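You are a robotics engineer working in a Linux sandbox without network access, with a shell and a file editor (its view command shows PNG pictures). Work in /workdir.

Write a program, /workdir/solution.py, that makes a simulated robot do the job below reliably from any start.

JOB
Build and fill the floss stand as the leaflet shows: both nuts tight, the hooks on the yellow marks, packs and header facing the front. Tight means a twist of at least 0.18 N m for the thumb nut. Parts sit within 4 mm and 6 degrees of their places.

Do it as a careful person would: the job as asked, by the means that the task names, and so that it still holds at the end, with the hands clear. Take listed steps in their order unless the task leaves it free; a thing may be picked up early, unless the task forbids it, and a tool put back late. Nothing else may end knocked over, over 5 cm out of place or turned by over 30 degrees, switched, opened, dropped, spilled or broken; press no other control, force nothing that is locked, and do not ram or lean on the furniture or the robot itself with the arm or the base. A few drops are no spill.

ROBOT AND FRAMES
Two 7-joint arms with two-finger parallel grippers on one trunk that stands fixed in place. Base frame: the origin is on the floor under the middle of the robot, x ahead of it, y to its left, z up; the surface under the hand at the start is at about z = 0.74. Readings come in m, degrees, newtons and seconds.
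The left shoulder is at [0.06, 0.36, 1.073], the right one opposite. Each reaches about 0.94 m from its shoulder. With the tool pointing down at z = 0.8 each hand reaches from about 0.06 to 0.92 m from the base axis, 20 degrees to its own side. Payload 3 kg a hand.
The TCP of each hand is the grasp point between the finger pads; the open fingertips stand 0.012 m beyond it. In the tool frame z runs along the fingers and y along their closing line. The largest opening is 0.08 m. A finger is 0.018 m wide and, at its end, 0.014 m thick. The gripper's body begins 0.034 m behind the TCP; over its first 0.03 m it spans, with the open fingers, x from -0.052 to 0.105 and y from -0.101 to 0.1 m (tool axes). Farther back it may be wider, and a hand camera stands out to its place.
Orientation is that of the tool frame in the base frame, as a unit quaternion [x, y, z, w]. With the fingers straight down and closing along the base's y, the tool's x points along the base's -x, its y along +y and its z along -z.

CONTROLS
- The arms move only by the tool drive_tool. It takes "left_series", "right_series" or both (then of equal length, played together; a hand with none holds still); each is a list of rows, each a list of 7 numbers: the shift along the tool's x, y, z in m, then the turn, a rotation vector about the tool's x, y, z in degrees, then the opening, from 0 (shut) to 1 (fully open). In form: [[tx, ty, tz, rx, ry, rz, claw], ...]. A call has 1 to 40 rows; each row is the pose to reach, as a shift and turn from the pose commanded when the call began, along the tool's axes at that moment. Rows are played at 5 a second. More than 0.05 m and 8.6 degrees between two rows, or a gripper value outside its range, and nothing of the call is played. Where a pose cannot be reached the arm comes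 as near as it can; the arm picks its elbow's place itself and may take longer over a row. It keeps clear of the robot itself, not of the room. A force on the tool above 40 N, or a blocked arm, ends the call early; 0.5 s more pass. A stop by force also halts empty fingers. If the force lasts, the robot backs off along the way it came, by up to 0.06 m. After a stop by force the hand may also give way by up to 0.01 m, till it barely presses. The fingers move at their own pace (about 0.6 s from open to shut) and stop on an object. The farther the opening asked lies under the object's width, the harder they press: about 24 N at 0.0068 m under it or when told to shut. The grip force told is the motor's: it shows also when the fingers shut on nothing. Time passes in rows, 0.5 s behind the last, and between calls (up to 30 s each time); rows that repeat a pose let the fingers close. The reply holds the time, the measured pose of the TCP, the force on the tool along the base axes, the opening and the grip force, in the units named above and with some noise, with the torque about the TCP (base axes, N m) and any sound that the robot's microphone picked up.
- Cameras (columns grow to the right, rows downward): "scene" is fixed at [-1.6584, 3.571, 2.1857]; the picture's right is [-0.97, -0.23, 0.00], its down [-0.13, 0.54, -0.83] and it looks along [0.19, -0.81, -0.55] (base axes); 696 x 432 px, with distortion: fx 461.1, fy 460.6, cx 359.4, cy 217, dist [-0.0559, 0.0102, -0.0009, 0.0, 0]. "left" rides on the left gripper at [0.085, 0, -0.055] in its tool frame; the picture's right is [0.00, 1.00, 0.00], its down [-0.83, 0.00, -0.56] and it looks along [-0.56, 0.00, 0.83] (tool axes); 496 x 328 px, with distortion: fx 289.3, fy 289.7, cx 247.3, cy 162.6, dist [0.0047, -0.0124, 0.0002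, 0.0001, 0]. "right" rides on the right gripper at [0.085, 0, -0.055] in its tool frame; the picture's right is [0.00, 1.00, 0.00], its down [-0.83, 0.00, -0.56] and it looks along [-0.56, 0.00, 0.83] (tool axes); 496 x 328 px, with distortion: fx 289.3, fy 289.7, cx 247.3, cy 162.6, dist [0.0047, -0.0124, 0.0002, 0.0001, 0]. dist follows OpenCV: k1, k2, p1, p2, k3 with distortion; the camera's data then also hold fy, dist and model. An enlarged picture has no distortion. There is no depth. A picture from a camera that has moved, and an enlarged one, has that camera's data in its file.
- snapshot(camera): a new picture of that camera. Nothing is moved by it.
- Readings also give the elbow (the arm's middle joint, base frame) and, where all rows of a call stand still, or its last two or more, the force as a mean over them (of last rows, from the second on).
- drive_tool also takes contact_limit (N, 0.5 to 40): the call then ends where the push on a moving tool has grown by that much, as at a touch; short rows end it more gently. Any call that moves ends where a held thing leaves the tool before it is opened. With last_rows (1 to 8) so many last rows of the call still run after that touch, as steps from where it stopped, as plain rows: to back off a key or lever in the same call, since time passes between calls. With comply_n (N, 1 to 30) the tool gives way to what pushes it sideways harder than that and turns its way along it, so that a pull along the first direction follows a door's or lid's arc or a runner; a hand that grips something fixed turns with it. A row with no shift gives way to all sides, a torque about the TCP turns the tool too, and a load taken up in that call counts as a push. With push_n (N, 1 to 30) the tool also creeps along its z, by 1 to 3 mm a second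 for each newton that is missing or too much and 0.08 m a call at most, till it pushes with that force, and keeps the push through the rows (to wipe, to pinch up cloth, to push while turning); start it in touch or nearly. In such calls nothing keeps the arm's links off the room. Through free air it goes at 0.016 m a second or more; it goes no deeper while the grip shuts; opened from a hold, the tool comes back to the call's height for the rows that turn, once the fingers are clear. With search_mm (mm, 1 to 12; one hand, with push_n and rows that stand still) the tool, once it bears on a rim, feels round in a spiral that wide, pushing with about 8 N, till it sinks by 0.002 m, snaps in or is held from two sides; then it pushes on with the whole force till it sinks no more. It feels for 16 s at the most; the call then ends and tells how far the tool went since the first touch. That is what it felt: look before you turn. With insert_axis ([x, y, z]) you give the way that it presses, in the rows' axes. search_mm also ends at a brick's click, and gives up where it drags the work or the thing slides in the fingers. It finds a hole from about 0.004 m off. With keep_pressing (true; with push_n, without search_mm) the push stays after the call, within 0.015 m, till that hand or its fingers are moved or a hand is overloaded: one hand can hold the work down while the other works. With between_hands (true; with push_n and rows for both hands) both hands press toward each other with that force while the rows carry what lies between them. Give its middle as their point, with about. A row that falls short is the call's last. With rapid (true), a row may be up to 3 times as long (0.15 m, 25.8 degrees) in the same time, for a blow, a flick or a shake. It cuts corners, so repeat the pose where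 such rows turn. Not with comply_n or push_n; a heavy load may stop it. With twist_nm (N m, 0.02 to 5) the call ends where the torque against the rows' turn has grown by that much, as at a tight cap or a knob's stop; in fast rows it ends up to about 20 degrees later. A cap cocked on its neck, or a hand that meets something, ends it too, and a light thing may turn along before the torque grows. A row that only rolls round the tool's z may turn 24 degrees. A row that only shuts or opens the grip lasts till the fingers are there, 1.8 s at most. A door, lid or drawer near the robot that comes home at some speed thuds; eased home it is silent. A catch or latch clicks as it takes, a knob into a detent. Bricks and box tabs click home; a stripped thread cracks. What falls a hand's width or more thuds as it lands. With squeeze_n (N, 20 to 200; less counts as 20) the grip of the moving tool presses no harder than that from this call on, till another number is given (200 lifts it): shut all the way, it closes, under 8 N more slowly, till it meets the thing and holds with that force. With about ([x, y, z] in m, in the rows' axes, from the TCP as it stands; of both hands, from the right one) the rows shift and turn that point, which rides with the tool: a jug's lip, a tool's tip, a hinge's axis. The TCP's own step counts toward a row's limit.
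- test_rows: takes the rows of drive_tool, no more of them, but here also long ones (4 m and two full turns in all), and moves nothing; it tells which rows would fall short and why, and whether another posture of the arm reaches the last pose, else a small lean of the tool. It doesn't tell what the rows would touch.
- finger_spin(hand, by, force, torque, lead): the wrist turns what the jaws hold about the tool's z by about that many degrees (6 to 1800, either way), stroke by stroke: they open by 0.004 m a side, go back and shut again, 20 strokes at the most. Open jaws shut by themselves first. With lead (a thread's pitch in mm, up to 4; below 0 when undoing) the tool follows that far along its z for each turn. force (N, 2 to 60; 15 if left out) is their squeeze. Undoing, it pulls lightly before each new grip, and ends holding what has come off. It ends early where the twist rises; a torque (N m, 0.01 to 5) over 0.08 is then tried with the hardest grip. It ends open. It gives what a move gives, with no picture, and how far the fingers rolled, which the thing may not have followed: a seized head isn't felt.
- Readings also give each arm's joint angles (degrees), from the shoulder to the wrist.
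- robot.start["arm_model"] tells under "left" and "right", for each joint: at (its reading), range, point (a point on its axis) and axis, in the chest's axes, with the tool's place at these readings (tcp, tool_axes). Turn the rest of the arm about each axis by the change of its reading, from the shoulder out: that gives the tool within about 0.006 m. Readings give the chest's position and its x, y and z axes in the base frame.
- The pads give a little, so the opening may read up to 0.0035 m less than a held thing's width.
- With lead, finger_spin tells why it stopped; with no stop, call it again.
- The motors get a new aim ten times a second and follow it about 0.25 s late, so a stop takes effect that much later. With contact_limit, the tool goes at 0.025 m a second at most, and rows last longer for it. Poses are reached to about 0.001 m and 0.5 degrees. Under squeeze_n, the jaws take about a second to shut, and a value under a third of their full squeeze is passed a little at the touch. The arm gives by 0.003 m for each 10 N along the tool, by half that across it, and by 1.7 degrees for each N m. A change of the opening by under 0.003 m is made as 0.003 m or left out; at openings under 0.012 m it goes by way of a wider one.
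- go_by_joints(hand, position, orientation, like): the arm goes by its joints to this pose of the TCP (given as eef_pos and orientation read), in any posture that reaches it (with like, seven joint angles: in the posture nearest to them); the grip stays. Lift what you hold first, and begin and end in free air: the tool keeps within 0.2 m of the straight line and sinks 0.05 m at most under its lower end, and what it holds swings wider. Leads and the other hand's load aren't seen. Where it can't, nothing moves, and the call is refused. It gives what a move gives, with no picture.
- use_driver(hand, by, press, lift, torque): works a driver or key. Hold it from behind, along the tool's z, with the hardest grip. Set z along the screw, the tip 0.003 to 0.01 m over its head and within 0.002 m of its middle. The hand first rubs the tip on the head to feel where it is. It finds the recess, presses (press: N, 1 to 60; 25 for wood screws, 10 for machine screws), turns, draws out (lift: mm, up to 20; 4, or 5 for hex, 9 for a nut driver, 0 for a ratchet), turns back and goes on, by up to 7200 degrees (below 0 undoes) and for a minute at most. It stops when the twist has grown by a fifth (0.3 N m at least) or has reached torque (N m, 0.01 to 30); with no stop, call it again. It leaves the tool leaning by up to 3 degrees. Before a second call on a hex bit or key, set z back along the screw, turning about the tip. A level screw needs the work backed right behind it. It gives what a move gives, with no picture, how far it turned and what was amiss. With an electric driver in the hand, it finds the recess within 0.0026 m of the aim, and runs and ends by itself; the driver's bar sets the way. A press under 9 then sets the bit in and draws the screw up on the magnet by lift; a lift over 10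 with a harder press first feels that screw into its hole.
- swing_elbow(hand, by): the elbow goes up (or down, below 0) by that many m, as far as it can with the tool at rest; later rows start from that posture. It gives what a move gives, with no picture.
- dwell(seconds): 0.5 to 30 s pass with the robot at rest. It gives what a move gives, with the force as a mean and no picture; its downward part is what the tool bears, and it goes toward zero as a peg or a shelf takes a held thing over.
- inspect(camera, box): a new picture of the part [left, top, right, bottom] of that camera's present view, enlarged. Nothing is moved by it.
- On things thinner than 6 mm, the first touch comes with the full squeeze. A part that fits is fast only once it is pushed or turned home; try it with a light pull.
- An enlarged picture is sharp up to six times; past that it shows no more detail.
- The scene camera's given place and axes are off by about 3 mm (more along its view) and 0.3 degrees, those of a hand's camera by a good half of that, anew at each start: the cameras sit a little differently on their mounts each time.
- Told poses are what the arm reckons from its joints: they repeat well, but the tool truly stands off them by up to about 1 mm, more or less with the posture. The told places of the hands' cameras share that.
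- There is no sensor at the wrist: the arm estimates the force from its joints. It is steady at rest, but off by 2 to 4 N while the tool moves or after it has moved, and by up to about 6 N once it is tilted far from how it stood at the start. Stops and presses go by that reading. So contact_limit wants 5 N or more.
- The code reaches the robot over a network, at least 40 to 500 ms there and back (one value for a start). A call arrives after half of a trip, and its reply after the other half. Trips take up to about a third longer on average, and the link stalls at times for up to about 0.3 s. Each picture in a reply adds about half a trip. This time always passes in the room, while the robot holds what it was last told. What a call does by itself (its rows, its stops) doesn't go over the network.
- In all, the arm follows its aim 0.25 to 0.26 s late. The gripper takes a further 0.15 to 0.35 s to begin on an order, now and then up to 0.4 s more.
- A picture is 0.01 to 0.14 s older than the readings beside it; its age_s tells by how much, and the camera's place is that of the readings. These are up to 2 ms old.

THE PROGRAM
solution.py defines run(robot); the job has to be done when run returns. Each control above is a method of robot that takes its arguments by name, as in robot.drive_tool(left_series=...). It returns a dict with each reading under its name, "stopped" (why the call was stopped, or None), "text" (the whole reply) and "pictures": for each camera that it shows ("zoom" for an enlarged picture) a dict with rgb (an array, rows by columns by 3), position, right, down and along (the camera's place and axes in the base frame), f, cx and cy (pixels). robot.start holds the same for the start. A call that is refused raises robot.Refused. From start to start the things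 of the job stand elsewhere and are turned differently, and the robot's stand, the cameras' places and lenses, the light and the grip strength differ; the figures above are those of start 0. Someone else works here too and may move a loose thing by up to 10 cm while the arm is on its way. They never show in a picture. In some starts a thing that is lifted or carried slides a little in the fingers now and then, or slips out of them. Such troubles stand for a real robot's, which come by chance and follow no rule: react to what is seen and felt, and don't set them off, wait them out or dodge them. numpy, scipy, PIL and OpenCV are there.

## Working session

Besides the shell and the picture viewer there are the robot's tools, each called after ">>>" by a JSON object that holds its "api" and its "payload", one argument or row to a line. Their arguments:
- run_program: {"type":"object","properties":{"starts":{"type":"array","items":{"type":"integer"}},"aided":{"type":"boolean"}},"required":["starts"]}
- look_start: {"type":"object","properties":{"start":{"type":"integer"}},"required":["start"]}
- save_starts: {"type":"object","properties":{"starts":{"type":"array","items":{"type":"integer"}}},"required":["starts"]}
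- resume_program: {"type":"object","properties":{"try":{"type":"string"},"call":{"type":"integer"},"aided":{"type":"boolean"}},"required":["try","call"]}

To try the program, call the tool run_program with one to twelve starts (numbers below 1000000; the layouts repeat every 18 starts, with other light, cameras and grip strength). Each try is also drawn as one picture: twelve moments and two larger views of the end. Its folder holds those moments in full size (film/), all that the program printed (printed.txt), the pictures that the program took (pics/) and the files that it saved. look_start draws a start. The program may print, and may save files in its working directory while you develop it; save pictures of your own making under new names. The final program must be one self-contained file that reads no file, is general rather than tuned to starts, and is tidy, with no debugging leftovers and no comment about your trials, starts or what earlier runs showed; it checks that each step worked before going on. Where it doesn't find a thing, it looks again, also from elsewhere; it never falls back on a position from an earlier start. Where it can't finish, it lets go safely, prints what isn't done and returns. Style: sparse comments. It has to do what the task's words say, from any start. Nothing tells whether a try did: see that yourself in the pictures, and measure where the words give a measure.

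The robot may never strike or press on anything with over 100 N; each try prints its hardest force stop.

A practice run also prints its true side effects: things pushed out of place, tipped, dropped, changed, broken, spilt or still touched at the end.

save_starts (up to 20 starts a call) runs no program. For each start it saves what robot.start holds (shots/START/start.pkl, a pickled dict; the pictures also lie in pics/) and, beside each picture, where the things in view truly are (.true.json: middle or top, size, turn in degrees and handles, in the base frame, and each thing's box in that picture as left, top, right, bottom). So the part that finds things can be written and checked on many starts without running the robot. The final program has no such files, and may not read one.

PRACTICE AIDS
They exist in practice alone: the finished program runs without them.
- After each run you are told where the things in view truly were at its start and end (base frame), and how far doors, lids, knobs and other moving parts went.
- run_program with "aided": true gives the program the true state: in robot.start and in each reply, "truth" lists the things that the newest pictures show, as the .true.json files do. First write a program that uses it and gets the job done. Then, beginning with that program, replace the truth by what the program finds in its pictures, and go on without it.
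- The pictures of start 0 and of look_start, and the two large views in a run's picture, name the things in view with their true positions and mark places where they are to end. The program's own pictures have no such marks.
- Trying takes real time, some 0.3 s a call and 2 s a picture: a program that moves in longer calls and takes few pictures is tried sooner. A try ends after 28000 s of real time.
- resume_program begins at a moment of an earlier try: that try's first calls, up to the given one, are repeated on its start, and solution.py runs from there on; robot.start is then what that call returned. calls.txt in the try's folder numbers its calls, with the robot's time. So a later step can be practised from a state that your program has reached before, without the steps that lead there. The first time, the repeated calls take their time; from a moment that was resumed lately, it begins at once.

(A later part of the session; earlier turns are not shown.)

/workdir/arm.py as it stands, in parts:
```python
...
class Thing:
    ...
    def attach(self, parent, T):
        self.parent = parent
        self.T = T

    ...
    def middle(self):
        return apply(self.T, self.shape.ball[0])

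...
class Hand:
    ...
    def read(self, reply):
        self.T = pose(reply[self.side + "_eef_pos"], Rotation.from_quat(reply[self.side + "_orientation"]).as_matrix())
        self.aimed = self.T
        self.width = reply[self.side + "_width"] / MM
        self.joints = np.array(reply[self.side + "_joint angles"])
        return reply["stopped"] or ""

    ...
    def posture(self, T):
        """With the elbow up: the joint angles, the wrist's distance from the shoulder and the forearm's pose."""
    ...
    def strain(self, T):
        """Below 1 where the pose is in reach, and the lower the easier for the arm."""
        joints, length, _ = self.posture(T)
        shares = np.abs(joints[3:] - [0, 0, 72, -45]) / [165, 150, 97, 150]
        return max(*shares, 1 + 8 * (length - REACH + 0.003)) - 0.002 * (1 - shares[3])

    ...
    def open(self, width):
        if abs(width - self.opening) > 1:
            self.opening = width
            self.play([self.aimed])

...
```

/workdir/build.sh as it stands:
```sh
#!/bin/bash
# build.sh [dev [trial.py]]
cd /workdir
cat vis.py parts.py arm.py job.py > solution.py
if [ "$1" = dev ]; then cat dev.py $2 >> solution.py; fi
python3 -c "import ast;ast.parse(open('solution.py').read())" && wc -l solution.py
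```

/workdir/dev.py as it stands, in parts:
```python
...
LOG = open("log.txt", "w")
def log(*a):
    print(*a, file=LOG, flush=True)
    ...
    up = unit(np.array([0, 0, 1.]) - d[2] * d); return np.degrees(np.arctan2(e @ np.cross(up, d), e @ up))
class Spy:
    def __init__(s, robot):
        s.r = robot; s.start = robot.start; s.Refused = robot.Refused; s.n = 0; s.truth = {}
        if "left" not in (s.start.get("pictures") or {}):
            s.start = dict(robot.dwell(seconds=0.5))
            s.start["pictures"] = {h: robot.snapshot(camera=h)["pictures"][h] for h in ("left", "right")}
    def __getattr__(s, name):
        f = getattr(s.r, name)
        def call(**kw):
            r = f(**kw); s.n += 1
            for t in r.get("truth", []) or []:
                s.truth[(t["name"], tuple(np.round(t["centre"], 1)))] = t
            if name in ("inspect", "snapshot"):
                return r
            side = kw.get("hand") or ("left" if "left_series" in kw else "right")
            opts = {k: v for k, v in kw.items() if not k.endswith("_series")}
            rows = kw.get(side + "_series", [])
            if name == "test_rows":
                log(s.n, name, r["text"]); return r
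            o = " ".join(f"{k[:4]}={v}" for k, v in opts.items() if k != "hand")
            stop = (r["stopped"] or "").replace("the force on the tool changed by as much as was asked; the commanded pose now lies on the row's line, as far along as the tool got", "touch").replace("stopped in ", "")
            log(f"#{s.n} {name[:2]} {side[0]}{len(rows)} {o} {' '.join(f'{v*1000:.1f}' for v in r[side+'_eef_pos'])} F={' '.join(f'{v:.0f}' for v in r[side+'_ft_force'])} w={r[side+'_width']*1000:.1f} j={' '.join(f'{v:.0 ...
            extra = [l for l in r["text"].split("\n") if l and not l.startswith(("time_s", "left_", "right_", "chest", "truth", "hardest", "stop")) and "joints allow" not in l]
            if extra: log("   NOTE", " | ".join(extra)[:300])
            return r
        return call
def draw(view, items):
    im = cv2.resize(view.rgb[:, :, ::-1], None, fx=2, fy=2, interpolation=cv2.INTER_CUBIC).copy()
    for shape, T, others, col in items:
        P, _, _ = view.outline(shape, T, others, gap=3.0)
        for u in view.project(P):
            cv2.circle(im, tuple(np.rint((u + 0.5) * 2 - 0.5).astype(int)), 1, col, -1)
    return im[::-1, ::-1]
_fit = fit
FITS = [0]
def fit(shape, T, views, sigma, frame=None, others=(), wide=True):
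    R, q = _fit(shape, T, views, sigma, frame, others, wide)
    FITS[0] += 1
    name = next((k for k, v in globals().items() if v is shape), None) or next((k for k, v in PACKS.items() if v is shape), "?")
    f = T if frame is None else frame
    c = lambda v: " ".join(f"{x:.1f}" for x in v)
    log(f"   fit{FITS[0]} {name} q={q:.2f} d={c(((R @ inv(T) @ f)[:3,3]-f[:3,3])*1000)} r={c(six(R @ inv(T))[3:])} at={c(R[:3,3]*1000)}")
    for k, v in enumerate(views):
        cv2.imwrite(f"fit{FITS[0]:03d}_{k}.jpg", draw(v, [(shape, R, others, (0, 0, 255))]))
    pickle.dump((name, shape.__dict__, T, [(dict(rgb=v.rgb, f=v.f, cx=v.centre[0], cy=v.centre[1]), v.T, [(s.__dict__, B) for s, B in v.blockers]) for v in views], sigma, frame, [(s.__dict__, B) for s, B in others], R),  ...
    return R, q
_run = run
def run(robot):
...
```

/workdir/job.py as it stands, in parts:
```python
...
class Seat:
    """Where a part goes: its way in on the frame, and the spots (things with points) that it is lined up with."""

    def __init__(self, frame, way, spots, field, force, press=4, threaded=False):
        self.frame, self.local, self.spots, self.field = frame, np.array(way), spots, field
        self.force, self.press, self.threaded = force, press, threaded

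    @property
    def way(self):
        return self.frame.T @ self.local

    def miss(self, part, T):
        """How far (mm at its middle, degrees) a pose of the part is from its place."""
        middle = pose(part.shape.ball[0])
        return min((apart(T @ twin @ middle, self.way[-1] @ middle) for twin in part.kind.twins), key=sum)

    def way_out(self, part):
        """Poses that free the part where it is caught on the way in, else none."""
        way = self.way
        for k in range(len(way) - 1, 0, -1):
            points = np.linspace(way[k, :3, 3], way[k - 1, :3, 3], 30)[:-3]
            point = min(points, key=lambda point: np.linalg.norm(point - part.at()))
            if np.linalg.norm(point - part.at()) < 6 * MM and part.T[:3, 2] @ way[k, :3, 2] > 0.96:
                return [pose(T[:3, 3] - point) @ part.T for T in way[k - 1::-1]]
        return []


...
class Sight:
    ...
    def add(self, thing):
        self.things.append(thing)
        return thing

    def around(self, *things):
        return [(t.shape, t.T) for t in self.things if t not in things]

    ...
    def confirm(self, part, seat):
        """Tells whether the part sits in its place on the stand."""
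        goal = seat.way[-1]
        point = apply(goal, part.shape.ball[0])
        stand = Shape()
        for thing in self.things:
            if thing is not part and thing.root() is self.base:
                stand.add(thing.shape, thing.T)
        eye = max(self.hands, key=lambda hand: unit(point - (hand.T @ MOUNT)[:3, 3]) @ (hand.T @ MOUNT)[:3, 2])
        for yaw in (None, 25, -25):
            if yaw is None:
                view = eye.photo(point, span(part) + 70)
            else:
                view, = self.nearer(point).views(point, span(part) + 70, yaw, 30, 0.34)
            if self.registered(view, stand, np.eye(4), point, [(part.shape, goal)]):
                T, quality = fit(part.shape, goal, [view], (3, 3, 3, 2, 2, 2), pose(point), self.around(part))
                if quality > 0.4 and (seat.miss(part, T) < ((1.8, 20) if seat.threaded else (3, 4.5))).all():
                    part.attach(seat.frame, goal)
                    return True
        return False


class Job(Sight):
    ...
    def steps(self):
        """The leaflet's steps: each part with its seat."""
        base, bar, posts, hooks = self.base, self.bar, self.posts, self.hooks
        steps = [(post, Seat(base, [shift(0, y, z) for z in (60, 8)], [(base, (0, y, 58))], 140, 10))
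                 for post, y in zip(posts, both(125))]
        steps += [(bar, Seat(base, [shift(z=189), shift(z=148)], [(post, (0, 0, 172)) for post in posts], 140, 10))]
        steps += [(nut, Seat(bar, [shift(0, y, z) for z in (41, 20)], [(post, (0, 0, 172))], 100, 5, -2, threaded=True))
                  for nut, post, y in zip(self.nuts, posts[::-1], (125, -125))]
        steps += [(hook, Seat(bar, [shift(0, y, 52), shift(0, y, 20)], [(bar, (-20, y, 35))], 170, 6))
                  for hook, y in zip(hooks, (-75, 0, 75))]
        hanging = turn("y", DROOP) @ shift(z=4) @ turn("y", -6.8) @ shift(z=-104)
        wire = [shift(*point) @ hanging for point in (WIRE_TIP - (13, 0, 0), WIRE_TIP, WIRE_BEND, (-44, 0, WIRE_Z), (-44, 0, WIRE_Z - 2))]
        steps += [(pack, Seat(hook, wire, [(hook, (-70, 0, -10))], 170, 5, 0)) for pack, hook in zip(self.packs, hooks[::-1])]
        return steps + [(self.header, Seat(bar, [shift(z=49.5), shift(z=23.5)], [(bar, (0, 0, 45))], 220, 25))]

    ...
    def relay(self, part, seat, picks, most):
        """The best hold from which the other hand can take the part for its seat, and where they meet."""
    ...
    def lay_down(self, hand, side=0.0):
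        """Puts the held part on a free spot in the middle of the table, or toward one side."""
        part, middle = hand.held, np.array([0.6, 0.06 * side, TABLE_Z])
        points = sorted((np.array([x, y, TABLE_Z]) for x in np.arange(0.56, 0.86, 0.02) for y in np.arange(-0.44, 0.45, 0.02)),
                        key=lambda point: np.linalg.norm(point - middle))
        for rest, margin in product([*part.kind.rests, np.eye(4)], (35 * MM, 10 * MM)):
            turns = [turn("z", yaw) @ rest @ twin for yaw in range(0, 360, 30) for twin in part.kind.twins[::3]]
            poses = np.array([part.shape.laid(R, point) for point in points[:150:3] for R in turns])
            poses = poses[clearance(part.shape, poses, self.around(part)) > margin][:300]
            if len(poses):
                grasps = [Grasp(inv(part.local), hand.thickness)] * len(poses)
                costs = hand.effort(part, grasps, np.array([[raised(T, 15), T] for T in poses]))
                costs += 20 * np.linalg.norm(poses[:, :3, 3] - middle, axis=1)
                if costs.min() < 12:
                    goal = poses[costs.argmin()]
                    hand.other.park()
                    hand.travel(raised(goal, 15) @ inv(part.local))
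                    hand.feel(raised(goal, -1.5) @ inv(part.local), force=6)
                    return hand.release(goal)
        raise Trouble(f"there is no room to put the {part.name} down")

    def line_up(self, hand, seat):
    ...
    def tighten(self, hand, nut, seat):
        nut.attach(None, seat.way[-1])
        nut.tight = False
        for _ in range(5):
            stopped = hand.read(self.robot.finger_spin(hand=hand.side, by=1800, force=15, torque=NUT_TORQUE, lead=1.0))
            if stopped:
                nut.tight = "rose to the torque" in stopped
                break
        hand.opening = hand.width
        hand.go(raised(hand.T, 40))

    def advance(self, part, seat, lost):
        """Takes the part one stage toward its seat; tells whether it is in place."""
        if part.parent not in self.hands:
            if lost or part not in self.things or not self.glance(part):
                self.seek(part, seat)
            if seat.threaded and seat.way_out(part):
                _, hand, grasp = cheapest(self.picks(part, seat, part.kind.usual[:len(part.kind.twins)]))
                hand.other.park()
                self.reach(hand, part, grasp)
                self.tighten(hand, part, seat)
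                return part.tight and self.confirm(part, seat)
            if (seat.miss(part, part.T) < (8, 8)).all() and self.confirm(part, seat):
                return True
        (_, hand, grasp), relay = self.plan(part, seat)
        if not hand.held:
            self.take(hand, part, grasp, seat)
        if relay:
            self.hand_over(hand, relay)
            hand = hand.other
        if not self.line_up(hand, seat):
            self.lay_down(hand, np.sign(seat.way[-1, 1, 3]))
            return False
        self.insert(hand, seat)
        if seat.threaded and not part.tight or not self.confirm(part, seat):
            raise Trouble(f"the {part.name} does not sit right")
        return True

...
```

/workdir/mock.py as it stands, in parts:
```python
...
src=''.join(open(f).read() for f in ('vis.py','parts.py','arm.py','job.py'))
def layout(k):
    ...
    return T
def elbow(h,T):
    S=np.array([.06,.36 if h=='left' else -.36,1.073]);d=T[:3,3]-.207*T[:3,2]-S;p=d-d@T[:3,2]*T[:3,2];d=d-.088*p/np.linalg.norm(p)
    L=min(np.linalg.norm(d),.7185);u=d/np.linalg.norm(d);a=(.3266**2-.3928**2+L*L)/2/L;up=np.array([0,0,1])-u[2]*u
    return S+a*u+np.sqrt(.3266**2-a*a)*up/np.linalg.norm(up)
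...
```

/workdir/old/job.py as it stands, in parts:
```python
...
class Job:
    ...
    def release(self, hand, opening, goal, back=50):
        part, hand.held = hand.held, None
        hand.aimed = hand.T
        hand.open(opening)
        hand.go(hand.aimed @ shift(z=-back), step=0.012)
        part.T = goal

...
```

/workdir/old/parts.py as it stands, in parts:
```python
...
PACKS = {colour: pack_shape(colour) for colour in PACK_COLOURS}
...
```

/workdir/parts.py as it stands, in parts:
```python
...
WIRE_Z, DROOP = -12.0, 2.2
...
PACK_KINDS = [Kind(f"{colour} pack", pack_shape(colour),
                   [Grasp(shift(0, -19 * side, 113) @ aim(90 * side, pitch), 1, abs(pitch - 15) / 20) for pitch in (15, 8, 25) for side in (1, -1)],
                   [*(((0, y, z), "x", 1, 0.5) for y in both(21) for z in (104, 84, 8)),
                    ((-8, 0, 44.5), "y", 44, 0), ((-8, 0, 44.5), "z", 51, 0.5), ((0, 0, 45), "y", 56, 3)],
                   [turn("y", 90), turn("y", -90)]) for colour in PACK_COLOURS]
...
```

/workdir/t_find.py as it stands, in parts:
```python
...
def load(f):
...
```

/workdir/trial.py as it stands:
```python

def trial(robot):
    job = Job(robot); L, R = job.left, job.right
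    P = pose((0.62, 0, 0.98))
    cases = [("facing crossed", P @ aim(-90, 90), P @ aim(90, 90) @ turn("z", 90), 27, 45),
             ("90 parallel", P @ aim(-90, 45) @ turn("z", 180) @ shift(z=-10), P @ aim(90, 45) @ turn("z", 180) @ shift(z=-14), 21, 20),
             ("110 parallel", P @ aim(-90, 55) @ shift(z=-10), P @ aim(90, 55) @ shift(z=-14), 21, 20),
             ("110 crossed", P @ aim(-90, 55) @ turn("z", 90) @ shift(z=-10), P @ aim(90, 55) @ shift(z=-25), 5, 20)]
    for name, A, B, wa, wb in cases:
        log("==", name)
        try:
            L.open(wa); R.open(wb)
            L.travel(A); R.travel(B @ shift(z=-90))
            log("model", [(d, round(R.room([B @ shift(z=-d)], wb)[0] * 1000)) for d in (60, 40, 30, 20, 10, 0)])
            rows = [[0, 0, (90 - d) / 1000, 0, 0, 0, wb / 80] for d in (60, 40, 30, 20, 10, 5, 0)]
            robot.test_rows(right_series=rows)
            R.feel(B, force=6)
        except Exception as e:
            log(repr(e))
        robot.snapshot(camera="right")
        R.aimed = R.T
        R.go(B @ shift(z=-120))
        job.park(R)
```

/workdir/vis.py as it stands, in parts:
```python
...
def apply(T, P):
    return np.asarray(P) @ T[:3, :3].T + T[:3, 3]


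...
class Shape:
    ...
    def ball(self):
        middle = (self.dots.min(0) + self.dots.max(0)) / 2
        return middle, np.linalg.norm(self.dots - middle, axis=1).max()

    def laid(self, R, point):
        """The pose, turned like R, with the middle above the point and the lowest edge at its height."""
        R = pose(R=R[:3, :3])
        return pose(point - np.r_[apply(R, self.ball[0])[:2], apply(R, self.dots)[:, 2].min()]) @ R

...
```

```bash
cd /workdir && python3 - <<'EOF'
j=open('job.py').read()
j=j.replace('''    def __init__(self, frame, way, spots, field, force, press=4, threaded=False):
        self.frame, self.local, self.spots, self.field = frame, np.array(way), spots, field
        self.force, self.press, self.threaded = force, press, threaded
''','''    def __init__(self, frame, way, spots, field, force, press=4, sag=0, threaded=False):
        self.frame, self.local, self.spots, self.field = frame, np.array(way), spots, field
        self.force, self.press, self.sag, self.threaded = force, press, sag, threaded
''')
j=j.replace('''    def miss(self, part, T):''','''    @property
    def goal(self):
        return self.way[-1] @ turn("y", -self.sag)

    def miss(self, part, T):''')
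j=j.replace("self.way[-1] @ middle)","self.goal @ middle)")
j=j.replace("        goal = seat.way[-1]\n        point","        goal = seat.goal\n        point")
j=j.replace("hand.release(goal)\n\n    def tighten","hand.release(seat.goal)\n\n    def tighten")
j=j.replace("nut.attach(None, seat.way[-1])","nut.attach(None, seat.goal)")
j=j.replace("[(bar, (-20, y, 35))], 170, 6))","[(bar, (-20, y, 35))], 170, 6, sag=DROOP))")
j=j.replace("np.sign(seat.way[-1, 1, 3])","np.sign(seat.goal[1, 3])")
open('job.py','w').write(j)
m=open('mock.py').read()
head=m[:m.index("def elbow")]
body='''
def dry(k,verbose,drop):
    G={};exec(src,G)
    pose,turn,shift,inv=(G[n] for n in('pose','turn','shift','inv'))
    L=layout(k);rng=np.random.default_rng(k+100*drop)
    def P(n,off=0,i=0):
        t=L[n][i];return pose((*t['centre'][:2],.74))@turn('z',t['yaw']+90)@shift(off)
    if 'post block' not in L:
        c=np.mean([t['centre'] for t in L['stand post']],0);L['post block']=[dict(centre=c,yaw=L['stand post'][0]['yaw'])]
    L.setdefault('stand base',[dict(centre=[.725,0,.76],yaw=-90)])
    L.setdefault('header holder',L['header card'])
    known={id(G['POST_BLOCK']):[P('post block')],id(G['HOOK_HOLDER']):[P('hook holder',12)],id(G['NUT']):[P('thumb nut',0,i) for i in(0,1)],
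      id(G['PACK_HOLDER']):[P('pack holder')],id(G['BASE']):[P('stand base',40)],id(G['BAR']):[P('cross bar')]}
    G['search']=lambda shape,view,h,xs,ys,yaws,count=1:[(.9,T) for T in known.get(id(shape),[P('header holder')])][:count]
    G['fit']=lambda shape,T,*a,**k:(T,1.0)
    G['View'].tint=lambda *a:0.5+0.5*rng.random()
    Rot=G['Rotation'];J=[];out=[]
    G['print']=lambda *a:out.append('!'+' '.join(a).replace('Trying again: the ','')) if 'slipped' not in a[0] else 0
    H=G['Hand'];Job=G['Job']
    class R:
        Refused=ZeroDivisionError;calls=0;pics=0;fuse=None
        def __init__(s):
            st=pickle.load(open(f'shots/{k}/start.pkl','rb'))
            s.T={h:pose(st[h+'_eef_pos'],Rot.from_quat(st[h+'_orientation']).as_matrix()) for h in('left','right')};s.w=dict(left=.08,right=.08)
            s.start=s.reply();s.start['pictures']={h:s.pic(h) for h in s.T}
        def reply(s,**kw):
            r=dict(stopped=None,text='');s.calls+=1
            for h,T in s.T.items():
                r.update({h+'_eef_pos':T[:3,3],h+'_orientation':Rot.from_matrix(T[:3,:3]).as_quat(),h+'_width':s.w[h],h+'_joint angles':getattr(J[0],h).posture(T)[0] if J and hasattr(J[0],'random') else [0]*7})
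            return {**r,**kw}
        def pic(s,h):
            C=s.T[h]@G['MOUNT'];s.pics+=1
            return dict(rgb=np.full((324,496,3),100,np.uint8),position=C[:3,3],right=C[:3,0],down=C[:3,1],along=C[:3,2],f=289,cx=247,cy=162)
        def inspect(s,camera,box): return dict(pictures=dict(zoom=s.pic(camera)))
        def finger_spin(s,**kw): return s.reply(stopped='the twist at the wrist rose to the torque asked for')
        def drive_tool(s,left_series=None,right_series=None,**kw):
            h='left' if left_series else 'right';rows=left_series or right_series;prev=np.eye(4)
            hand=getattr(J[0],h);stop=None
            if drop and hand.held and id(hand.held) not in dropped and len(rows)>6 and not kw:
                rows=rows[:rng.integers(1,len(rows))];stop='the held thing left the tool';dropped.add(id(hand.held))
            for r in rows:
                D=G['twist'](np.r_[r[:3],np.radians(r[3:6])]);d,a=G['apart'](prev,D);prev=D
                assert d<=50 and a<=8.6,(d,a)
                st=hand.strain(s.T[h]@D)
                if st>1.03: out.append(f'STRAIN{st:.2f}')
            s.T[h]=s.T[h]@D;s.w[h]=r[6]*.08 or hand.thickness/1000
            if verbose>1:print(h[0],len(rows),(s.T[h][:3,3]*1000).round(),hand.posture(s.T[h])[0].round(),'st',round(st,3),kw or '')
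            return s.reply(stopped=stop)
        def __getattr__(s,n): return lambda **kw:s.reply()
    dropped=set()
    init=Job.__init__
    def hook(self,robot): J.append(self);init(self,robot)
    Job.__init__=hook
    def seek(self,part,seat):
        if part in self.things: return
        c=part.middle();rests=part.kind.rests if part.name!='header' else [np.eye(4)]
        i=rng.integers(len(rests)) if part.name!='post' else 0
        for n in range(500):
            p=np.r_[c[:2]+rng.normal(size=2)*(.03+n*.0003),.7401 if part.name!='header' else .744]
            T=part.shape.laid(turn('z',rng.random()*360)@rests[i],p)
            if part.name=='header': T=part.holder.T@part.slot;break
            if p[0]>.53 and G['clearance'](part.shape,[T],self.around())[0]>0.002: break
        part.attach(None,T);self.add(part);out.append(f'<r{i}>')
        if verbose: print('dropped',part.name,i,(T[:3,3]*1000).round(),round(G['heading'](T)),round(G['clearance'](part.shape,[T],self.around(part))[0]*1000))
    Job.seek=seek
    plan=Job.plan
    def p2(self,part,seat):
        t=time.time();h,relay=plan(self,part,seat);t=time.time()-t
        out.append(f"{part.name.split()[-1][:2]}:{h.hand.side[0]}{h.cost:.0f}{'R' if relay else ''}"+(f'({t:.0f}s)' if t>4 else ''))
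        if verbose: print('plan',part.name,h.hand.side,round(h.cost,1),'flaw',round(h.grasp.flaw,2),(h.grasp.T[:3,3]*1000).round(),'z',h.grasp.T[:3,2].round(2),'y',h.grasp.T[:3,1].round(2),bool(relay),round(t,1))
        return h,relay
    Job.plan=p2
    ld=Job.lay_down
    def l2(self,*a): out.append('lay');return ld(self,*a)
    Job.lay_down=l2
    if verbose:
        va=H.vantages
        def v2(self,point,*a):
            r=va(self,point,*a);print('   vantages',[(round(G['heading'](T@inv(G['aim']()))),round(np.degrees(np.arccos(-T[2,2]))),round(np.linalg.norm((T@G['MOUNT'])[:3,3]-point),2)) for T in r]);return r
        H.vantages=v2
    r=R();t0=time.time()
    try: G['run'](r)
    except Exception as e:
        tb=traceback.extract_tb(e.__traceback__);print(k,repr(e),[f'{f.name}:{src.splitlines()[f.lineno-1].strip()[:90]}' for f in tb if f.filename=='<string>'][1:][-3:])
    print(k,r.calls,r.pics,f'{time.time()-t0:.0f}s',' '.join(out).replace('!The stand is built and filled.','OK')[:600])
a=sys.argv[1:];verbose=a.count('-v');drop=sum(int(x[2:]) for x in a if x.startswith('-d'))
for k in [int(x) for x in a if x[0]!='-'] or range(18): dry(k,verbose,drop);sys.stdout.flush()
'''
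open('mock.py','w').write(head+body)
EOF
rm mock_patch.py; cat > mockall.sh <<'EOF'
#!/bin/bash
cd /workdir; export OMP_NUM_THREADS=1 OPENBLAS_NUM_THREADS=1
python3 mock.py $@ 0 2 4 6 8 10 12 14 16 > v/m1.txt 2>&1 &
python3 mock.py $@ 1 3 5 7 9 11 13 15 17 > v/m2.txt 2>&1; wait
cat v/m1.txt v/m2.txt | cut -c1-420 | head -60
EOF
OMP_NUM_THREADS=1 timeout 500 python3 mock.py -v 2 2>&1 | cut -c1-260
```

```text
plan post left 4.8 flaw 0 [  0.   0. 127.] z [ 0.64  0.   -0.77] y [0. 1. 0.] False 0.1
   vantages [(93, 30, np.float64(0.35)), (33, 30, np.float64(0.35))]
plan post left 0.5 flaw 0 [  0.   0. 127.] z [-0.   -0.64 -0.77] y [ 1. -0.  0.] False 0.1
   vantages [(80, 30, np.float64(0.35)), (20, 30, np.float64(0.35))]
plan bar right 2.4 flaw 0 [ 0.  0. 18.] z [ 0.    0.14 -0.99] y [-1.  0.  0.] False 0.1
   vantages [(-57, 40, np.float64(0.35)), (-12, 40, np.float64(0.47))]
plan nut left 4.8 flaw 0 [ 0.  0. 18.] z [ 0. -0. -1.] y [0.5  0.87 0.  ] False 1.4
   vantages [(95, 40, np.float64(0.35)), (50, 40, np.float64(0.35))]
plan nut left 3.7 flaw 1.5 [-1. -2. 21.] z [ 0.32  0.38 -0.87] y [-0.77  0.64  0.  ] False 0.6
plan nut right 2.8 flaw 0 [ 0.  0. 18.] z [-0. -0. -1.] y [ 0.5  -0.87  0.  ] False 3.0
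   vantages [(-95, 40, np.float64(0.35)), (-50, 40, np.float64(0.35))]
plan hook left 6.8 flaw 0.0 [-9.  0. 19.] z [ 0.   -0.31 -0.95] y [1. 0. 0.] False 0.2
   vantages [(98, 40, np.float64(0.35)), (38, 40, np.float64(0.35))]
plan hook left 4.8 flaw 0.0 [-9.  0. 19.] z [ 0.   -0.31 -0.95] y [1. 0. 0.] False 0.0
   vantages [(88, 40, np.float64(0.35)), (13, 40, np.float64(0.35))]
plan hook left 4.2 flaw 0.6 [-9.  0. 19.] z [ 0.   -0.1  -0.99] y [1. 0. 0.] False 0.1
   vantages [(92, 30, np.float64(0.35)), (32, 40, np.float64(0.35))]
plan green pack left 6.2 flaw 0.0 [  0.  19. 113.] z [ 0.   -0.26 -0.97] y [1. 0. 0.] False 0.2
   vantages [(94, 20, np.float64(0.35)), (34, 20, np.float64(0.4))]
plan blue pack right 6.8 flaw 0.0 [  0. -19. 113.] z [ 0.    0.26 -0.97] y [-1.  0.  0.] False 0.2
   vantages [(-105, 20, np.float64(0.35)), (-45, 20, np.float64(0.35))]
plan pink pack right 6.8 flaw 0.0 [  0. -19. 113.] z [ 0.    0.26 -0.97] y [-1.  0.  0.] False 0.1
   vantages [(-94, 30, np.float64(0.4)), (-34, 20, np.float64(0.4))]
plan header right 2.2 flaw 0.5 [  0. -50.  76.] z [ 0.    0.26 -0.97] y [-1.  0.  0.] False 0.7
   vantages [(-72, 30, np.float64(0.35)), (-12, 40, np.float64(0.35))]
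2 186 74 24s po:l5 po:l1 ba:r2 nu:l5 nu:l4 lay nu:r3 ho:l7 ho:l5 ho:l4 pa:l6 pa:r7 pa:r7 he:r2 OK
```

```bash
cd /workdir && time ./mockall.sh
```

```text
0 187 74 30s po:l4 po:l1 ba:l3 nu:l2 nu:l1 lay nu:r3 ho:r5 ho:l5 ho:l4 pa:r7 pa:r7 pa:r7 he:r3 OK
2 186 74 24s po:l5 po:l1 ba:r2 nu:l5 nu:l4 lay nu:r3 ho:l7 ho:l5 ho:l4 pa:l6 pa:r7 pa:r7 he:r2 OK
4 184 74 25s po:l5 po:l1 ba:l2 nu:l2 nu:l1 lay nu:r3 ho:l7 ho:l5 ho:l4 pa:r6 pa:r6 pa:r6 he:r2 OK
6 184 74 25s po:l4 po:l1 ba:l3 nu:l3 nu:l1 lay nu:r3 ho:l7 ho:l5 ho:l5 pa:r7 pa:r7 pa:r7 he:r2 OK
8 186 74 26s po:l5 po:l1 ba:l2 nu:l2 nu:l2 lay nu:r3 ho:r6 ho:l5 ho:l5 pa:r7 pa:r7 pa:r7 he:r3 OK
10 185 74 26s po:l4 po:l1 ba:l2 nu:l3 nu:l2 lay nu:r3 ho:l7 ho:l5 ho:l5 pa:r6 pa:r6 pa:r6 he:r8 OK
12 184 74 25s po:l4 po:l1 ba:l3 nu:l3 nu:l2 lay nu:r3 ho:l7 ho:l5 ho:l5 pa:r6 pa:r7 pa:r7 he:r1 OK
14 188 74 26s po:l4 po:l1 ba:r3 nu:l2 nu:l1 lay nu:r3 ho:r7 ho:l5 ho:l5 pa:r7 pa:r7 pa:r7 he:r4 OK
16 183 74 25s po:l4 po:l1 ba:l3 nu:l2 nu:l2 lay nu:r3 ho:l7 ho:l5 ho:l4 pa:r6 pa:r7 pa:r7 he:r3 OK
1 185 74 25s po:l5 po:l1 ba:l2 nu:l3 nu:l8 lay nu:r3 ho:l7 ho:l5 ho:l4 pa:r6 pa:r6 pa:r6 he:r5 OK
3 186 74 24s po:l5 po:l1 ba:r3 nu:l4 nu:l3 lay nu:r3 ho:l7 ho:l5 ho:l4 pa:r6 pa:r7 pa:r7 he:r1 OK
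5 185 74 26s po:l5 po:l1 ba:r2 nu:l2 nu:l1 lay nu:r3 ho:l7 ho:l5 ho:l4 pa:r6 pa:r6 pa:r6 he:r6 OK
7 186 74 25s po:l5 po:l0 ba:l2 nu:l3 nu:l2 lay nu:r3 ho:r5 ho:l5 ho:l5 pa:r7 pa:r7 pa:r7 he:r1 OK
9 187 74 25s po:l4 po:l1 ba:l2 nu:l2 nu:l2 lay nu:r3 ho:r6 ho:l5 ho:l5 pa:r6 pa:r6 pa:r6 he:r5 OK
11 197 76 30s po:l4 po:l1 ba:r2 nu:l2 lay nu:l3 nu:l3 lay nu:r3 ho:l7 ho:l5 ho:l5 pa:l6 pa:r7 pa:r7 he:r1 OK
13 187 74 27s po:l4 po:l1 ba:l3 nu:l3 nu:l2 lay nu:r3 ho:l7 ho:l5 ho:l5 pa:r6 pa:r6 pa:l6 he:r1 OK
15 184 74 26s po:l4 po:l1 ba:l2 nu:l3 nu:l1 lay nu:r3 ho:l7 ho:l5 ho:l5 pa:r6 pa:r6 pa:r6 he:r2 OK
17 184 74 26s po:l5 po:l0 ba:l2 nu:l3 nu:l2 lay nu:r3 ho:l7 ho:l5 ho:l5 pa:r7 pa:r7 pa:r7 he:r2 OK
real	3m54.949s
user	7m43.896s
sys	0m2.003s
```

```bash
cd /workdir && python3 - <<'EOF'
d=open('dev.py').read()
d=d.replace('''            r = f(**kw); s.n += 1
''','''            r = None
            if name == "drive_tool" and JOB and len(kw) == 1:
                (key, rows), = kw.items(); hand = getattr(JOB[0], key[:-7]); part = hand.held
                if part and len(rows) > 5 and rows[0][6] == 0 and FAULTS.get(part.name.split()[-1], 0) > 0 and id(part) not in DROPPED:
                    FAULTS[part.name.split()[-1]] -= 1; DROPPED.add(id(part))
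                    rows = rows[:RNG.integers(1, len(rows))]; wide = min((hand.thickness + 22) / 80, 1)
                    r = dict(f(**{key: rows + [rows[-1][:6] + [wide]] * 4 + [rows[-1]] * 5})); r["stopped"] = "the held thing left the tool (injected)"
            r = r or f(**kw); s.n += 1
''')
d=d.replace('''class Spy:''','''FAULTS, DROPPED, JOB, RNG = {}, set(), [], np.random.default_rng(0)
class Spy:''')
d=d.replace('''s.n = 0; s.truth = {}''','''s.n = 0; s.truth = {}
        global RNG
        RNG = np.random.default_rng(int(abs(robot.start["left_eef_pos"][0]) * 1e5))''')
d=d.replace('''    FITS[0] += 1
    name = next((k for k, v in globals().items() if v is shape), None) or next((k for k, v in PACKS.items() if v is shape), "?")''','''    if QUIET: return R, q
    FITS[0] += 1
    name = next((k for k, v in globals().items() if v is shape), None) or next((k.name.replace(" ", "_") for k in PACK_KINDS if k.shape is shape), "?")''')
d=d.replace("FITS = [0]","FITS = [0]; QUIET = []; RANKS = [0]")
d=d.replace('''_run = run''','''def wrap(cls, name):
    def deco(g):
        f = getattr(cls, name); setattr(cls, name, lambda *a, **k: g(f, *a, **k))
    return deco
@wrap(Job, "__init__")
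def _(f, self, robot): JOB[:] = [self]; f(self, robot)
@wrap(Sight, "rank")
def _(f, self, part, poses, views):
    QUIET.append(1); t = time.process_time(); r = f(self, part, poses, views); QUIET.pop(); RANKS[0] += 1
    log(f"   rank{RANKS[0]} {part.name} {time.process_time() - t:.0f}s", *(f"[{s:.2f} at {' '.join(f'{v*1000:.0f}' for v in apply(T, part.shape.ball[0]))} up {' '.join(f'{v:.1f}' for v in T[2, :3])}]" for s, T in r[:3]))
    for k, v in enumerate(views): cv2.imwrite(f"rank{RANKS[0]:02d}_{k}.jpg", draw(v, [(part.shape, r[0][1], self.around(), (0, 0, 255))]))
    pickle.dump((part.name, poses, [(dict(rgb=v.rgb, f=v.f, cx=v.centre[0], cy=v.centre[1]), v.T, [(s.__dict__, B) for s, B in v.blockers]) for v in views], [(s.__dict__, B) for s, B in self.around()], r), open(f"rank{RANKS[0]:02d}.pkl", "wb"))
    return r
@wrap(Job, "plan")
def _(f, self, part, seat):
    t = time.process_time(); h, relay = r = f(self, part, seat)
    log(f"PLAN {part.name} {h.hand.side} cost {h.cost:.1f} at {h.grasp.T[:3, 3] * 1000} z {h.grasp.T[:3, 2]} t={h.grasp.thickness} relay {relay and (relay.grasp.T[:3, 3] * 1000, relay.grasp.T[:3, 2])} {time.process_time() - t:.0f}s")
    return r
@wrap(Job, "install")
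def _(f, self, part, seat, *a):
    log(f"INSTALL {part.name} from call {self.robot.n}"); return f(self, part, seat, *a)
@wrap(Sight, "confirm")
def _(f, self, part, seat):
    r = f(self, part, seat); log(f"CONFIRM {part.name} {r}"); return r
_print = print
def print(*a, **k):
    if "file" not in k: _print("SAY", *a, file=LOG, flush=True)
    _print(*a, **k)
_run = run''')
open('dev.py','w').write(d)
EOF
./build.sh dev
```

```text
1540 solution.py
```

>>> {"api": "run_program", "payload": {
  "starts": [1,2,8,10],
  "aided": true
}}

```text
start 1: the program ran to its end; ended at 1158 s after 454 calls; force stops 0; side effects: none; picture: runs/022_start1/film.png
truly, at the start (base frame, m): stand post middle [0.833, 0.29, 0.831], turned -78.0 degrees; stand post middle [0.847, 0.225, 0.831], turned -78.0 degrees; cross bar middle [0.582, -0.051, 0.759], turned -88.0 degrees; display hook middle [0.648, 0.394, 0.78], turned -88.0 degrees; display hook middle [0.65, 0.332, 0.78], turned -88.0 degrees; display hook middle [0.653, 0.27, 0.78], turned -88.0 degrees; mint floss pack middle [0.724, -0.321, 0.8], turned -87.0 degrees; waxed floss pack middle [0.729, -0.401, 0.8], turned -87.0 degrees; berry floss pack middle [0.72, -0.241, 0.8], turned -87.0 degrees; header card middle [0.867, -0.192, 0.784], turned -83.0 degrees; thumb nut middle [0.938, 0.316, 0.748], turned -64.0 degrees; thumb nut middle [0.823, 0.41, 0.748], turned -91.0 degrees; hook holder middle [0.677, 0.333, 0.76], turned -88.0 degrees; pack holder middle [0.732, -0.321, 0.75], turned -87.0 degrees; post block middle [0.84, 0.257, 0.758], turned -78.0 degrees; stand base middle [0.725, 0.0, 0.764], turned -90.0 degrees
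truly, at the end (base frame, m): stand post middle [0.765, 0.125, 0.833], turned -91.0 degrees; stand post middle [0.765, -0.125, 0.833], turned -92.0 degrees; cross bar middle [0.765, 0.0, 0.907], turned -90.0 degrees; display hook middle [0.726, 0.073, 0.909], turned -90.0 degrees; display hook middle [0.726, -0.001, 0.909], turned -90.0 degrees; display hook middle [0.727, -0.076, 0.909], turned -90.0 degrees; mint floss pack middle [0.719, 0.073, 0.848], turned -90.0 degrees; waxed floss pack middle [0.72, -0.001, 0.848], turned -90.0 degrees; berry floss pack middle [0.721, -0.077, 0.848], turned -90.0 degrees; header card middle [0.868, -0.191, 0.784], turned -83.0 degrees; thumb nut middle [0.765, -0.125, 0.916], turned 11.0 degrees; thumb nut middle [0.765, 0.125, 0.916], turned -139.0 degrees; hook holder middle [0.677, 0.333, 0.76], turned -87.0 degrees; pack holder middle [0.731, -0.321, 0.75], turned -87.0 degrees; post block middle [0.84, 0.257, 0.758], turned -78.0 degrees
solution.py:909: RuntimeWarning: Mean of empty slice.
  worth *= 1.02 - hidden.reshape(len(eyes), -1).mean(1)
  ret = um.true_divide(
Trying again: the nut could not be lined up
Trying again: the nut did not go in
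Trying again: the fingers met something at the header
Trying again: the fingers met something at the header
Trying again: the fingers met something at the header
Trying again: the fingers met something at the header
Trying again: the fingers met something at the header
Trying again: the fingers met something at the header
Trying again: the fingers met something at the header
Trying again: the fingers met something at the header
Trying again: the fingers met something at the header
Stopped: the header could not be put in place. Not done: header

start 2: the program ran to its end; ended at 1356 s after 465 calls; force stops 0; side effects: none; picture: runs/022_start2/film.png
truly, at the start (base frame, m): stand post middle [0.855, 0.286, 0.831], turned -63.0 degrees; stand post middle [0.885, 0.227, 0.831], turned -63.0 degrees; cross bar middle [0.609, -0.001, 0.759], turned -81.0 degrees; display hook middle [0.693, 0.372, 0.78], turned -117.0 degrees; mint floss pack middle [0.612, -0.302, 0.8], turned -88.0 degrees; waxed floss pack middle [0.615, -0.382, 0.8], turned -88.0 degrees; berry floss pack middle [0.61, -0.222, 0.8], turned -88.0 degrees; header card middle [0.831, -0.325, 0.784], turned -92.0 degrees; pack holder middle [0.62, -0.302, 0.75], turned -88.0 degrees; header holder middle [0.831, -0.325, 0.75], turned -92.0 degrees; stand base middle [0.725, 0.0, 0.764], turned -90.0 degrees
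truly, at the end (base frame, m): stand post middle [0.765, 0.125, 0.833], turned -91.0 degrees; stand post middle [0.765, -0.126, 0.833], turned -91.0 degrees; cross bar middle [0.765, 0.0, 0.907], turned -90.0 degrees; display hook middle [0.727, 0.075, 0.909], turned -90.0 degrees; display hook middle [0.727, 0.0, 0.909], turned -90.0 degrees; display hook middle [0.727, -0.076, 0.909], turned -90.0 degrees; mint floss pack middle [0.719, 0.075, 0.848], turned -90.0 degrees; waxed floss pack middle [0.72, 0.0, 0.848], turned -90.0 degrees; berry floss pack middle [0.719, -0.076, 0.848], turned -89.0 degrees; header card middle [0.767, 0.0, 0.952], turned -90.0 degrees; thumb nut middle [0.765, -0.126, 0.916], turned 113.0 degrees; thumb nut middle [0.765, 0.125, 0.916], turned -124.0 degrees; hook holder middle [0.689, 0.304, 0.76], turned -117.0 degrees; pack holder middle [0.619, -0.302, 0.75], turned -88.0 degrees; header holder middle [0.832, -0.325, 0.75], turned -93.0 degrees; post block middle [0.87, 0.256, 0.758], turned -63.0 degrees
solution.py:909: RuntimeWarning: Mean of empty slice.
  worth *= 1.02 - hidden.reshape(len(eyes), -1).mean(1)
  ret = um.true_divide(
Trying again: the nut could not be lined up
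Trying again: the hook slipped out of the fingers
Trying again: the hook slipped out of the fingers
Trying again: the hook slipped out of the fingers
Trying again: the header does not sit right
The stand is built and filled.

start 8: the program ran to its end; ended at 1127 s after 396 calls; force stops 0; side effects: none; picture: runs/022_start8/film.png
truly, at the start (base frame, m): stand post middle [0.857, 0.237, 0.831], turned -70.0 degrees; stand post middle [0.88, 0.175, 0.831], turned -70.0 degrees; cross bar middle [0.592, -0.014, 0.759], turned -93.0 degrees; display hook middle [0.64, 0.332, 0.78], turned -93.0 degrees; display hook middle [0.636, 0.27, 0.78], turned -93.0 degrees; display hook middle [0.633, 0.208, 0.78], turned -93.0 degrees; mint floss pack middle [0.632, -0.305, 0.8], turned -112.0 degrees; waxed floss pack middle [0.603, -0.379, 0.8], turned -112.0 degrees; berry floss pack middle [0.662, -0.23, 0.8], turned -112.0 degrees; header card middle [0.83, -0.273, 0.784], turned -85.0 degrees; thumb nut middle [0.775, 0.423, 0.748], turned -75.0 degrees; thumb nut middle [0.88, 0.331, 0.748], turned -114.0 degrees; pack holder middle [0.64, -0.307, 0.75], turned -112.0 degrees; hook holder middle [0.663, 0.269, 0.76], turned -93.0 degrees; stand base middle [0.725, 0.0, 0.764], turned -90.0 degrees; header holder middle [0.83, -0.273, 0.75], turned -85.0 degrees
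truly, at the end (base frame, m): stand post middle [0.765, 0.125, 0.833], turned -91.0 degrees; stand post middle [0.765, -0.125, 0.833], turned -91.0 degrees; cross bar middle [0.765, -0.001, 0.907], turned -90.0 degrees; display hook middle [0.726, 0.074, 0.909], turned -90.0 degrees; display hook middle [0.727, -0.001, 0.909], turned -90.0 degrees; display hook middle [0.727, -0.075, 0.909], turned -90.0 degrees; mint floss pack middle [0.72, 0.074, 0.848], turned -90.0 degrees; waxed floss pack middle [0.719, -0.002, 0.848], turned -90.0 degrees; berry floss pack middle [0.72, -0.075, 0.848], turned -89.0 degrees; header card middle [0.765, -0.001, 0.952], turned -90.0 degrees; thumb nut middle [0.765, 0.125, 0.916], turned -124.0 degrees; thumb nut middle [0.765, -0.125, 0.916], turned 166.0 degrees; pack holder middle [0.64, -0.308, 0.75], turned -111.0 degrees; hook holder middle [0.662, 0.269, 0.76], turned -93.0 degrees; header holder middle [0.83, -0.273, 0.75], turned -85.0 degrees
solution.py:909: RuntimeWarning: Mean of empty slice.
  worth *= 1.02 - hidden.reshape(len(eyes), -1).mean(1)
  ret = um.true_divide(
Trying again: the nut could not be lined up
The stand is built and filled.

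start 10: the program ran to its end; ended at 1184 s after 462 calls; force stops 0; side effects: none; picture: runs/022_start10/film.png
truly, at the start (base frame, m): stand post middle [0.843, 0.209, 0.831], turned -91.0 degrees; stand post middle [0.842, 0.143, 0.831], turned -91.0 degrees; cross bar middle [0.592, -0.016, 0.759], turned -98.0 degrees; display hook middle [0.644, 0.326, 0.78], turned -79.0 degrees; display hook middle [0.656, 0.265, 0.78], turned -79.0 degrees; display hook middle [0.667, 0.204, 0.78], turned -79.0 degrees; mint floss pack middle [0.716, -0.293, 0.8], turned -67.0 degrees; waxed floss pack middle [0.747, -0.367, 0.8], turned -67.0 degrees; berry floss pack middle [0.685, -0.22, 0.8], turned -67.0 degrees; header card middle [0.889, -0.241, 0.784], turned -64.0 degrees; thumb nut middle [0.78, 0.286, 0.748], turned -111.0 degrees; thumb nut middle [0.859, 0.304, 0.748], turned -73.0 degrees; hook holder middle [0.682, 0.27, 0.76], turned -79.0 degrees; pack holder middle [0.724, -0.29, 0.75], turned -67.0 degrees; post block middle [0.843, 0.176, 0.758], turned -91.0 degrees; stand base middle [0.725, 0.0, 0.764], turned -90.0 degrees
truly, at the end (base frame, m): stand post middle [0.765, 0.125, 0.833], turned 179.0 degrees; stand post middle [0.765, -0.125, 0.833], turned -92.0 degrees; cross bar middle [0.765, 0.0, 0.907], turned -90.0 degrees; display hook middle [0.726, 0.074, 0.909], turned -90.0 degrees; display hook middle [0.726, 0.0, 0.909], turned -90.0 degrees; display hook middle [0.726, -0.075, 0.909], turned -90.0 degrees; mint floss pack middle [0.718, 0.074, 0.848], turned -90.0 degrees; waxed floss pack middle [0.719, -0.001, 0.848], turned -90.0 degrees; berry floss pack middle [0.721, -0.076, 0.848], turned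 -90.0 degrees; header card middle [0.889, -0.24, 0.784], turned -64.0 degrees; thumb nut middle [0.765, 0.125, 0.916], turned -165.0 degrees; thumb nut middle [0.765, -0.125, 0.916], turned 145.0 degrees; pack holder middle [0.722, -0.291, 0.75], turned -67.0 degrees; hook holder middle [0.682, 0.27, 0.76], turned -79.0 degrees
Trying again: the bar slipped out of the fingers
Trying again: the nut is not where it was
solution.py:909: RuntimeWarning: Mean of empty slice.
  worth *= 1.02 - hidden.reshape(len(eyes), -1).mean(1)
  ret = um.true_divide(
Trying again: the right hand was held up (it fell short)
Trying again: the fingers met something at the header
Trying again: the fingers met something at the header
Trying again: the fingers met something at the header
Trying again: the fingers met something at the header
Trying again: the fingers met something at the header
Trying again: the fingers met something at the header
Trying again: the fingers met something at the header
Trying again: the fingers met something at the header
Trying again: the fingers met something at the header
Stopped: the header could not be put in place. Not done: header
```

```bash
cd /workdir && cat > seg.sh <<'EOF'
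#!/bin/bash
# seg.sh run n [lines [skip]] : log of the n-th INSTALL, joints cut
awk -v n=$2 '/^INSTALL/{k++} k==n' runs/$1/log.txt | sed 's/ j=.* sw=[-0-9]*//; s/contact_limit/cl/' | tail -n +${4:-1} | head -${3:-60} | cut -c1-${W:-150}
EOF
chmod +x seg.sh; ./seg.sh 022_start8 4 70
```

```text
INSTALL nut from call 96
#97 dr r13  680.2 -460.3 1098.6 F=-1 1 1 w=80.1 
#98 go r0 posi=[0.6802, -0.4603, 1.0986] like=[-9.29844949053896, 13.299938701004667, 0.0, 96.89502917037608, 0.4195823951288465, 70.21924371213538, -
#99 dr l18  711.8 415.7 905.0 F=0 1 1 w=31.5 
#100 go l0 posi=[0.7118, 0.4157, 0.905] like=[-4.9511632450529675, 29.315709821693034, 0.0, 102.68208883070814, 0.44303984657956597, 48.24765364206707
   fit38 NUT q=0.95 d=2.9 1.7 -0.0 r=-0.0 0.0 -0.3 at=774.5 422.5 740.0
PLAN nut left cost 2.4 at [ 0.   0.  17.5] z [ 0. -0. -1.] t=27 relay None 2s
#102 dr l1  712.3 415.7 904.9 F=-1 0 -1 w=42.6 
#103 dr l7  774.7 422.6 807.9 F=0 1 0 w=42.6 
   fit39 NUT q=0.79 d=0.2 0.3 -0.2 r=0.1 -0.0 0.1 at=774.7 422.8 739.8
#105 dr l1  775.1 422.7 789.3 F=1 0 -1 w=42.6 
#106 dr l7 cont=10 774.6 422.7 757.2 F=-0 1 1 w=42.6 
#107 dr l1  774.4 422.7 757.3 F=-0 1 1 w=26.4 
#108 dr l7 cont=30 774.3 422.6 786.9 F=-0 0 -1 w=26.4 
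#109 dr l18  765.5 124.3 946.5 F=-0 0 -1 w=26.4 
#110 dr r15  783.1 -110.9 1028.0 F=-1 -0 1 w=80.1 
#111 go r0 posi=[0.7831, -0.1109, 1.028] like=[10.555882350596974, 41.02507577601918, 0.0, 70.07622741968292, 42.48737443964961, 70.26169304018268, -9
   fit40 POST q=0.83 d=0.1 -0.1 0.0 r=0.0 -0.0 -0.0 at=765.4 124.1 748.0
#113 dr r7  611.3 -55.7 1028.2 F=-2 1 1 w=80.1 
   fit41 POST q=0.80 d=0.0 0.6 -0.0 r=-0.0 -0.0 -0.0 at=765.3 124.8 748.0
   fit42 NUT q=0.77 d=-0.2 -0.8 0.8 r=0.0 0.1 0.0 at=765.4 123.5 929.8
#115 dr l1  765.5 125.2 945.4 F=-0 -0 -0 w=26.4 
#116 dr l10 cont=5 765.5 125.0 930.9 F=-0 1 0 w=26.4 STOP row 10 (left hand): touch
#117 fi l0 by=1800 forc=15 torq=0.25 lead=1.0 764.2 125.7 928.4 F=1 -0 0 w=41.7 
   NOTE fingers rolled: 1070.0 | strokes: 7
#118 fi l0 by=1800 forc=15 torq=0.25 lead=1.0 764.4 125.9 926.0 F=1 1 -1 w=41.7 
   NOTE fingers rolled: 900.0 | strokes: 6
#119 fi l0 by=1800 forc=15 torq=0.25 lead=1.0 764.8 125.5 925.8 F=1 0 -0 w=41.7 STOP the twist at the wrist rose to the torque asked for
   NOTE fingers rolled: 184.0 | strokes: 4
#120 dr l2  764.2 125.8 966.2 F=0 1 -1 w=41.7 
   fit43 ? q=0.86 d=-1.0 -0.8 0.7 r=0.0 0.0 0.0 at=-1.2 -0.4 0.8
   fit44 NUT q=0.98 d=0.4 0.7 -0.3 r=-0.1 -0.0 -0.0 at=765.7 125.0 907.7
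CONFIRM nut True
```

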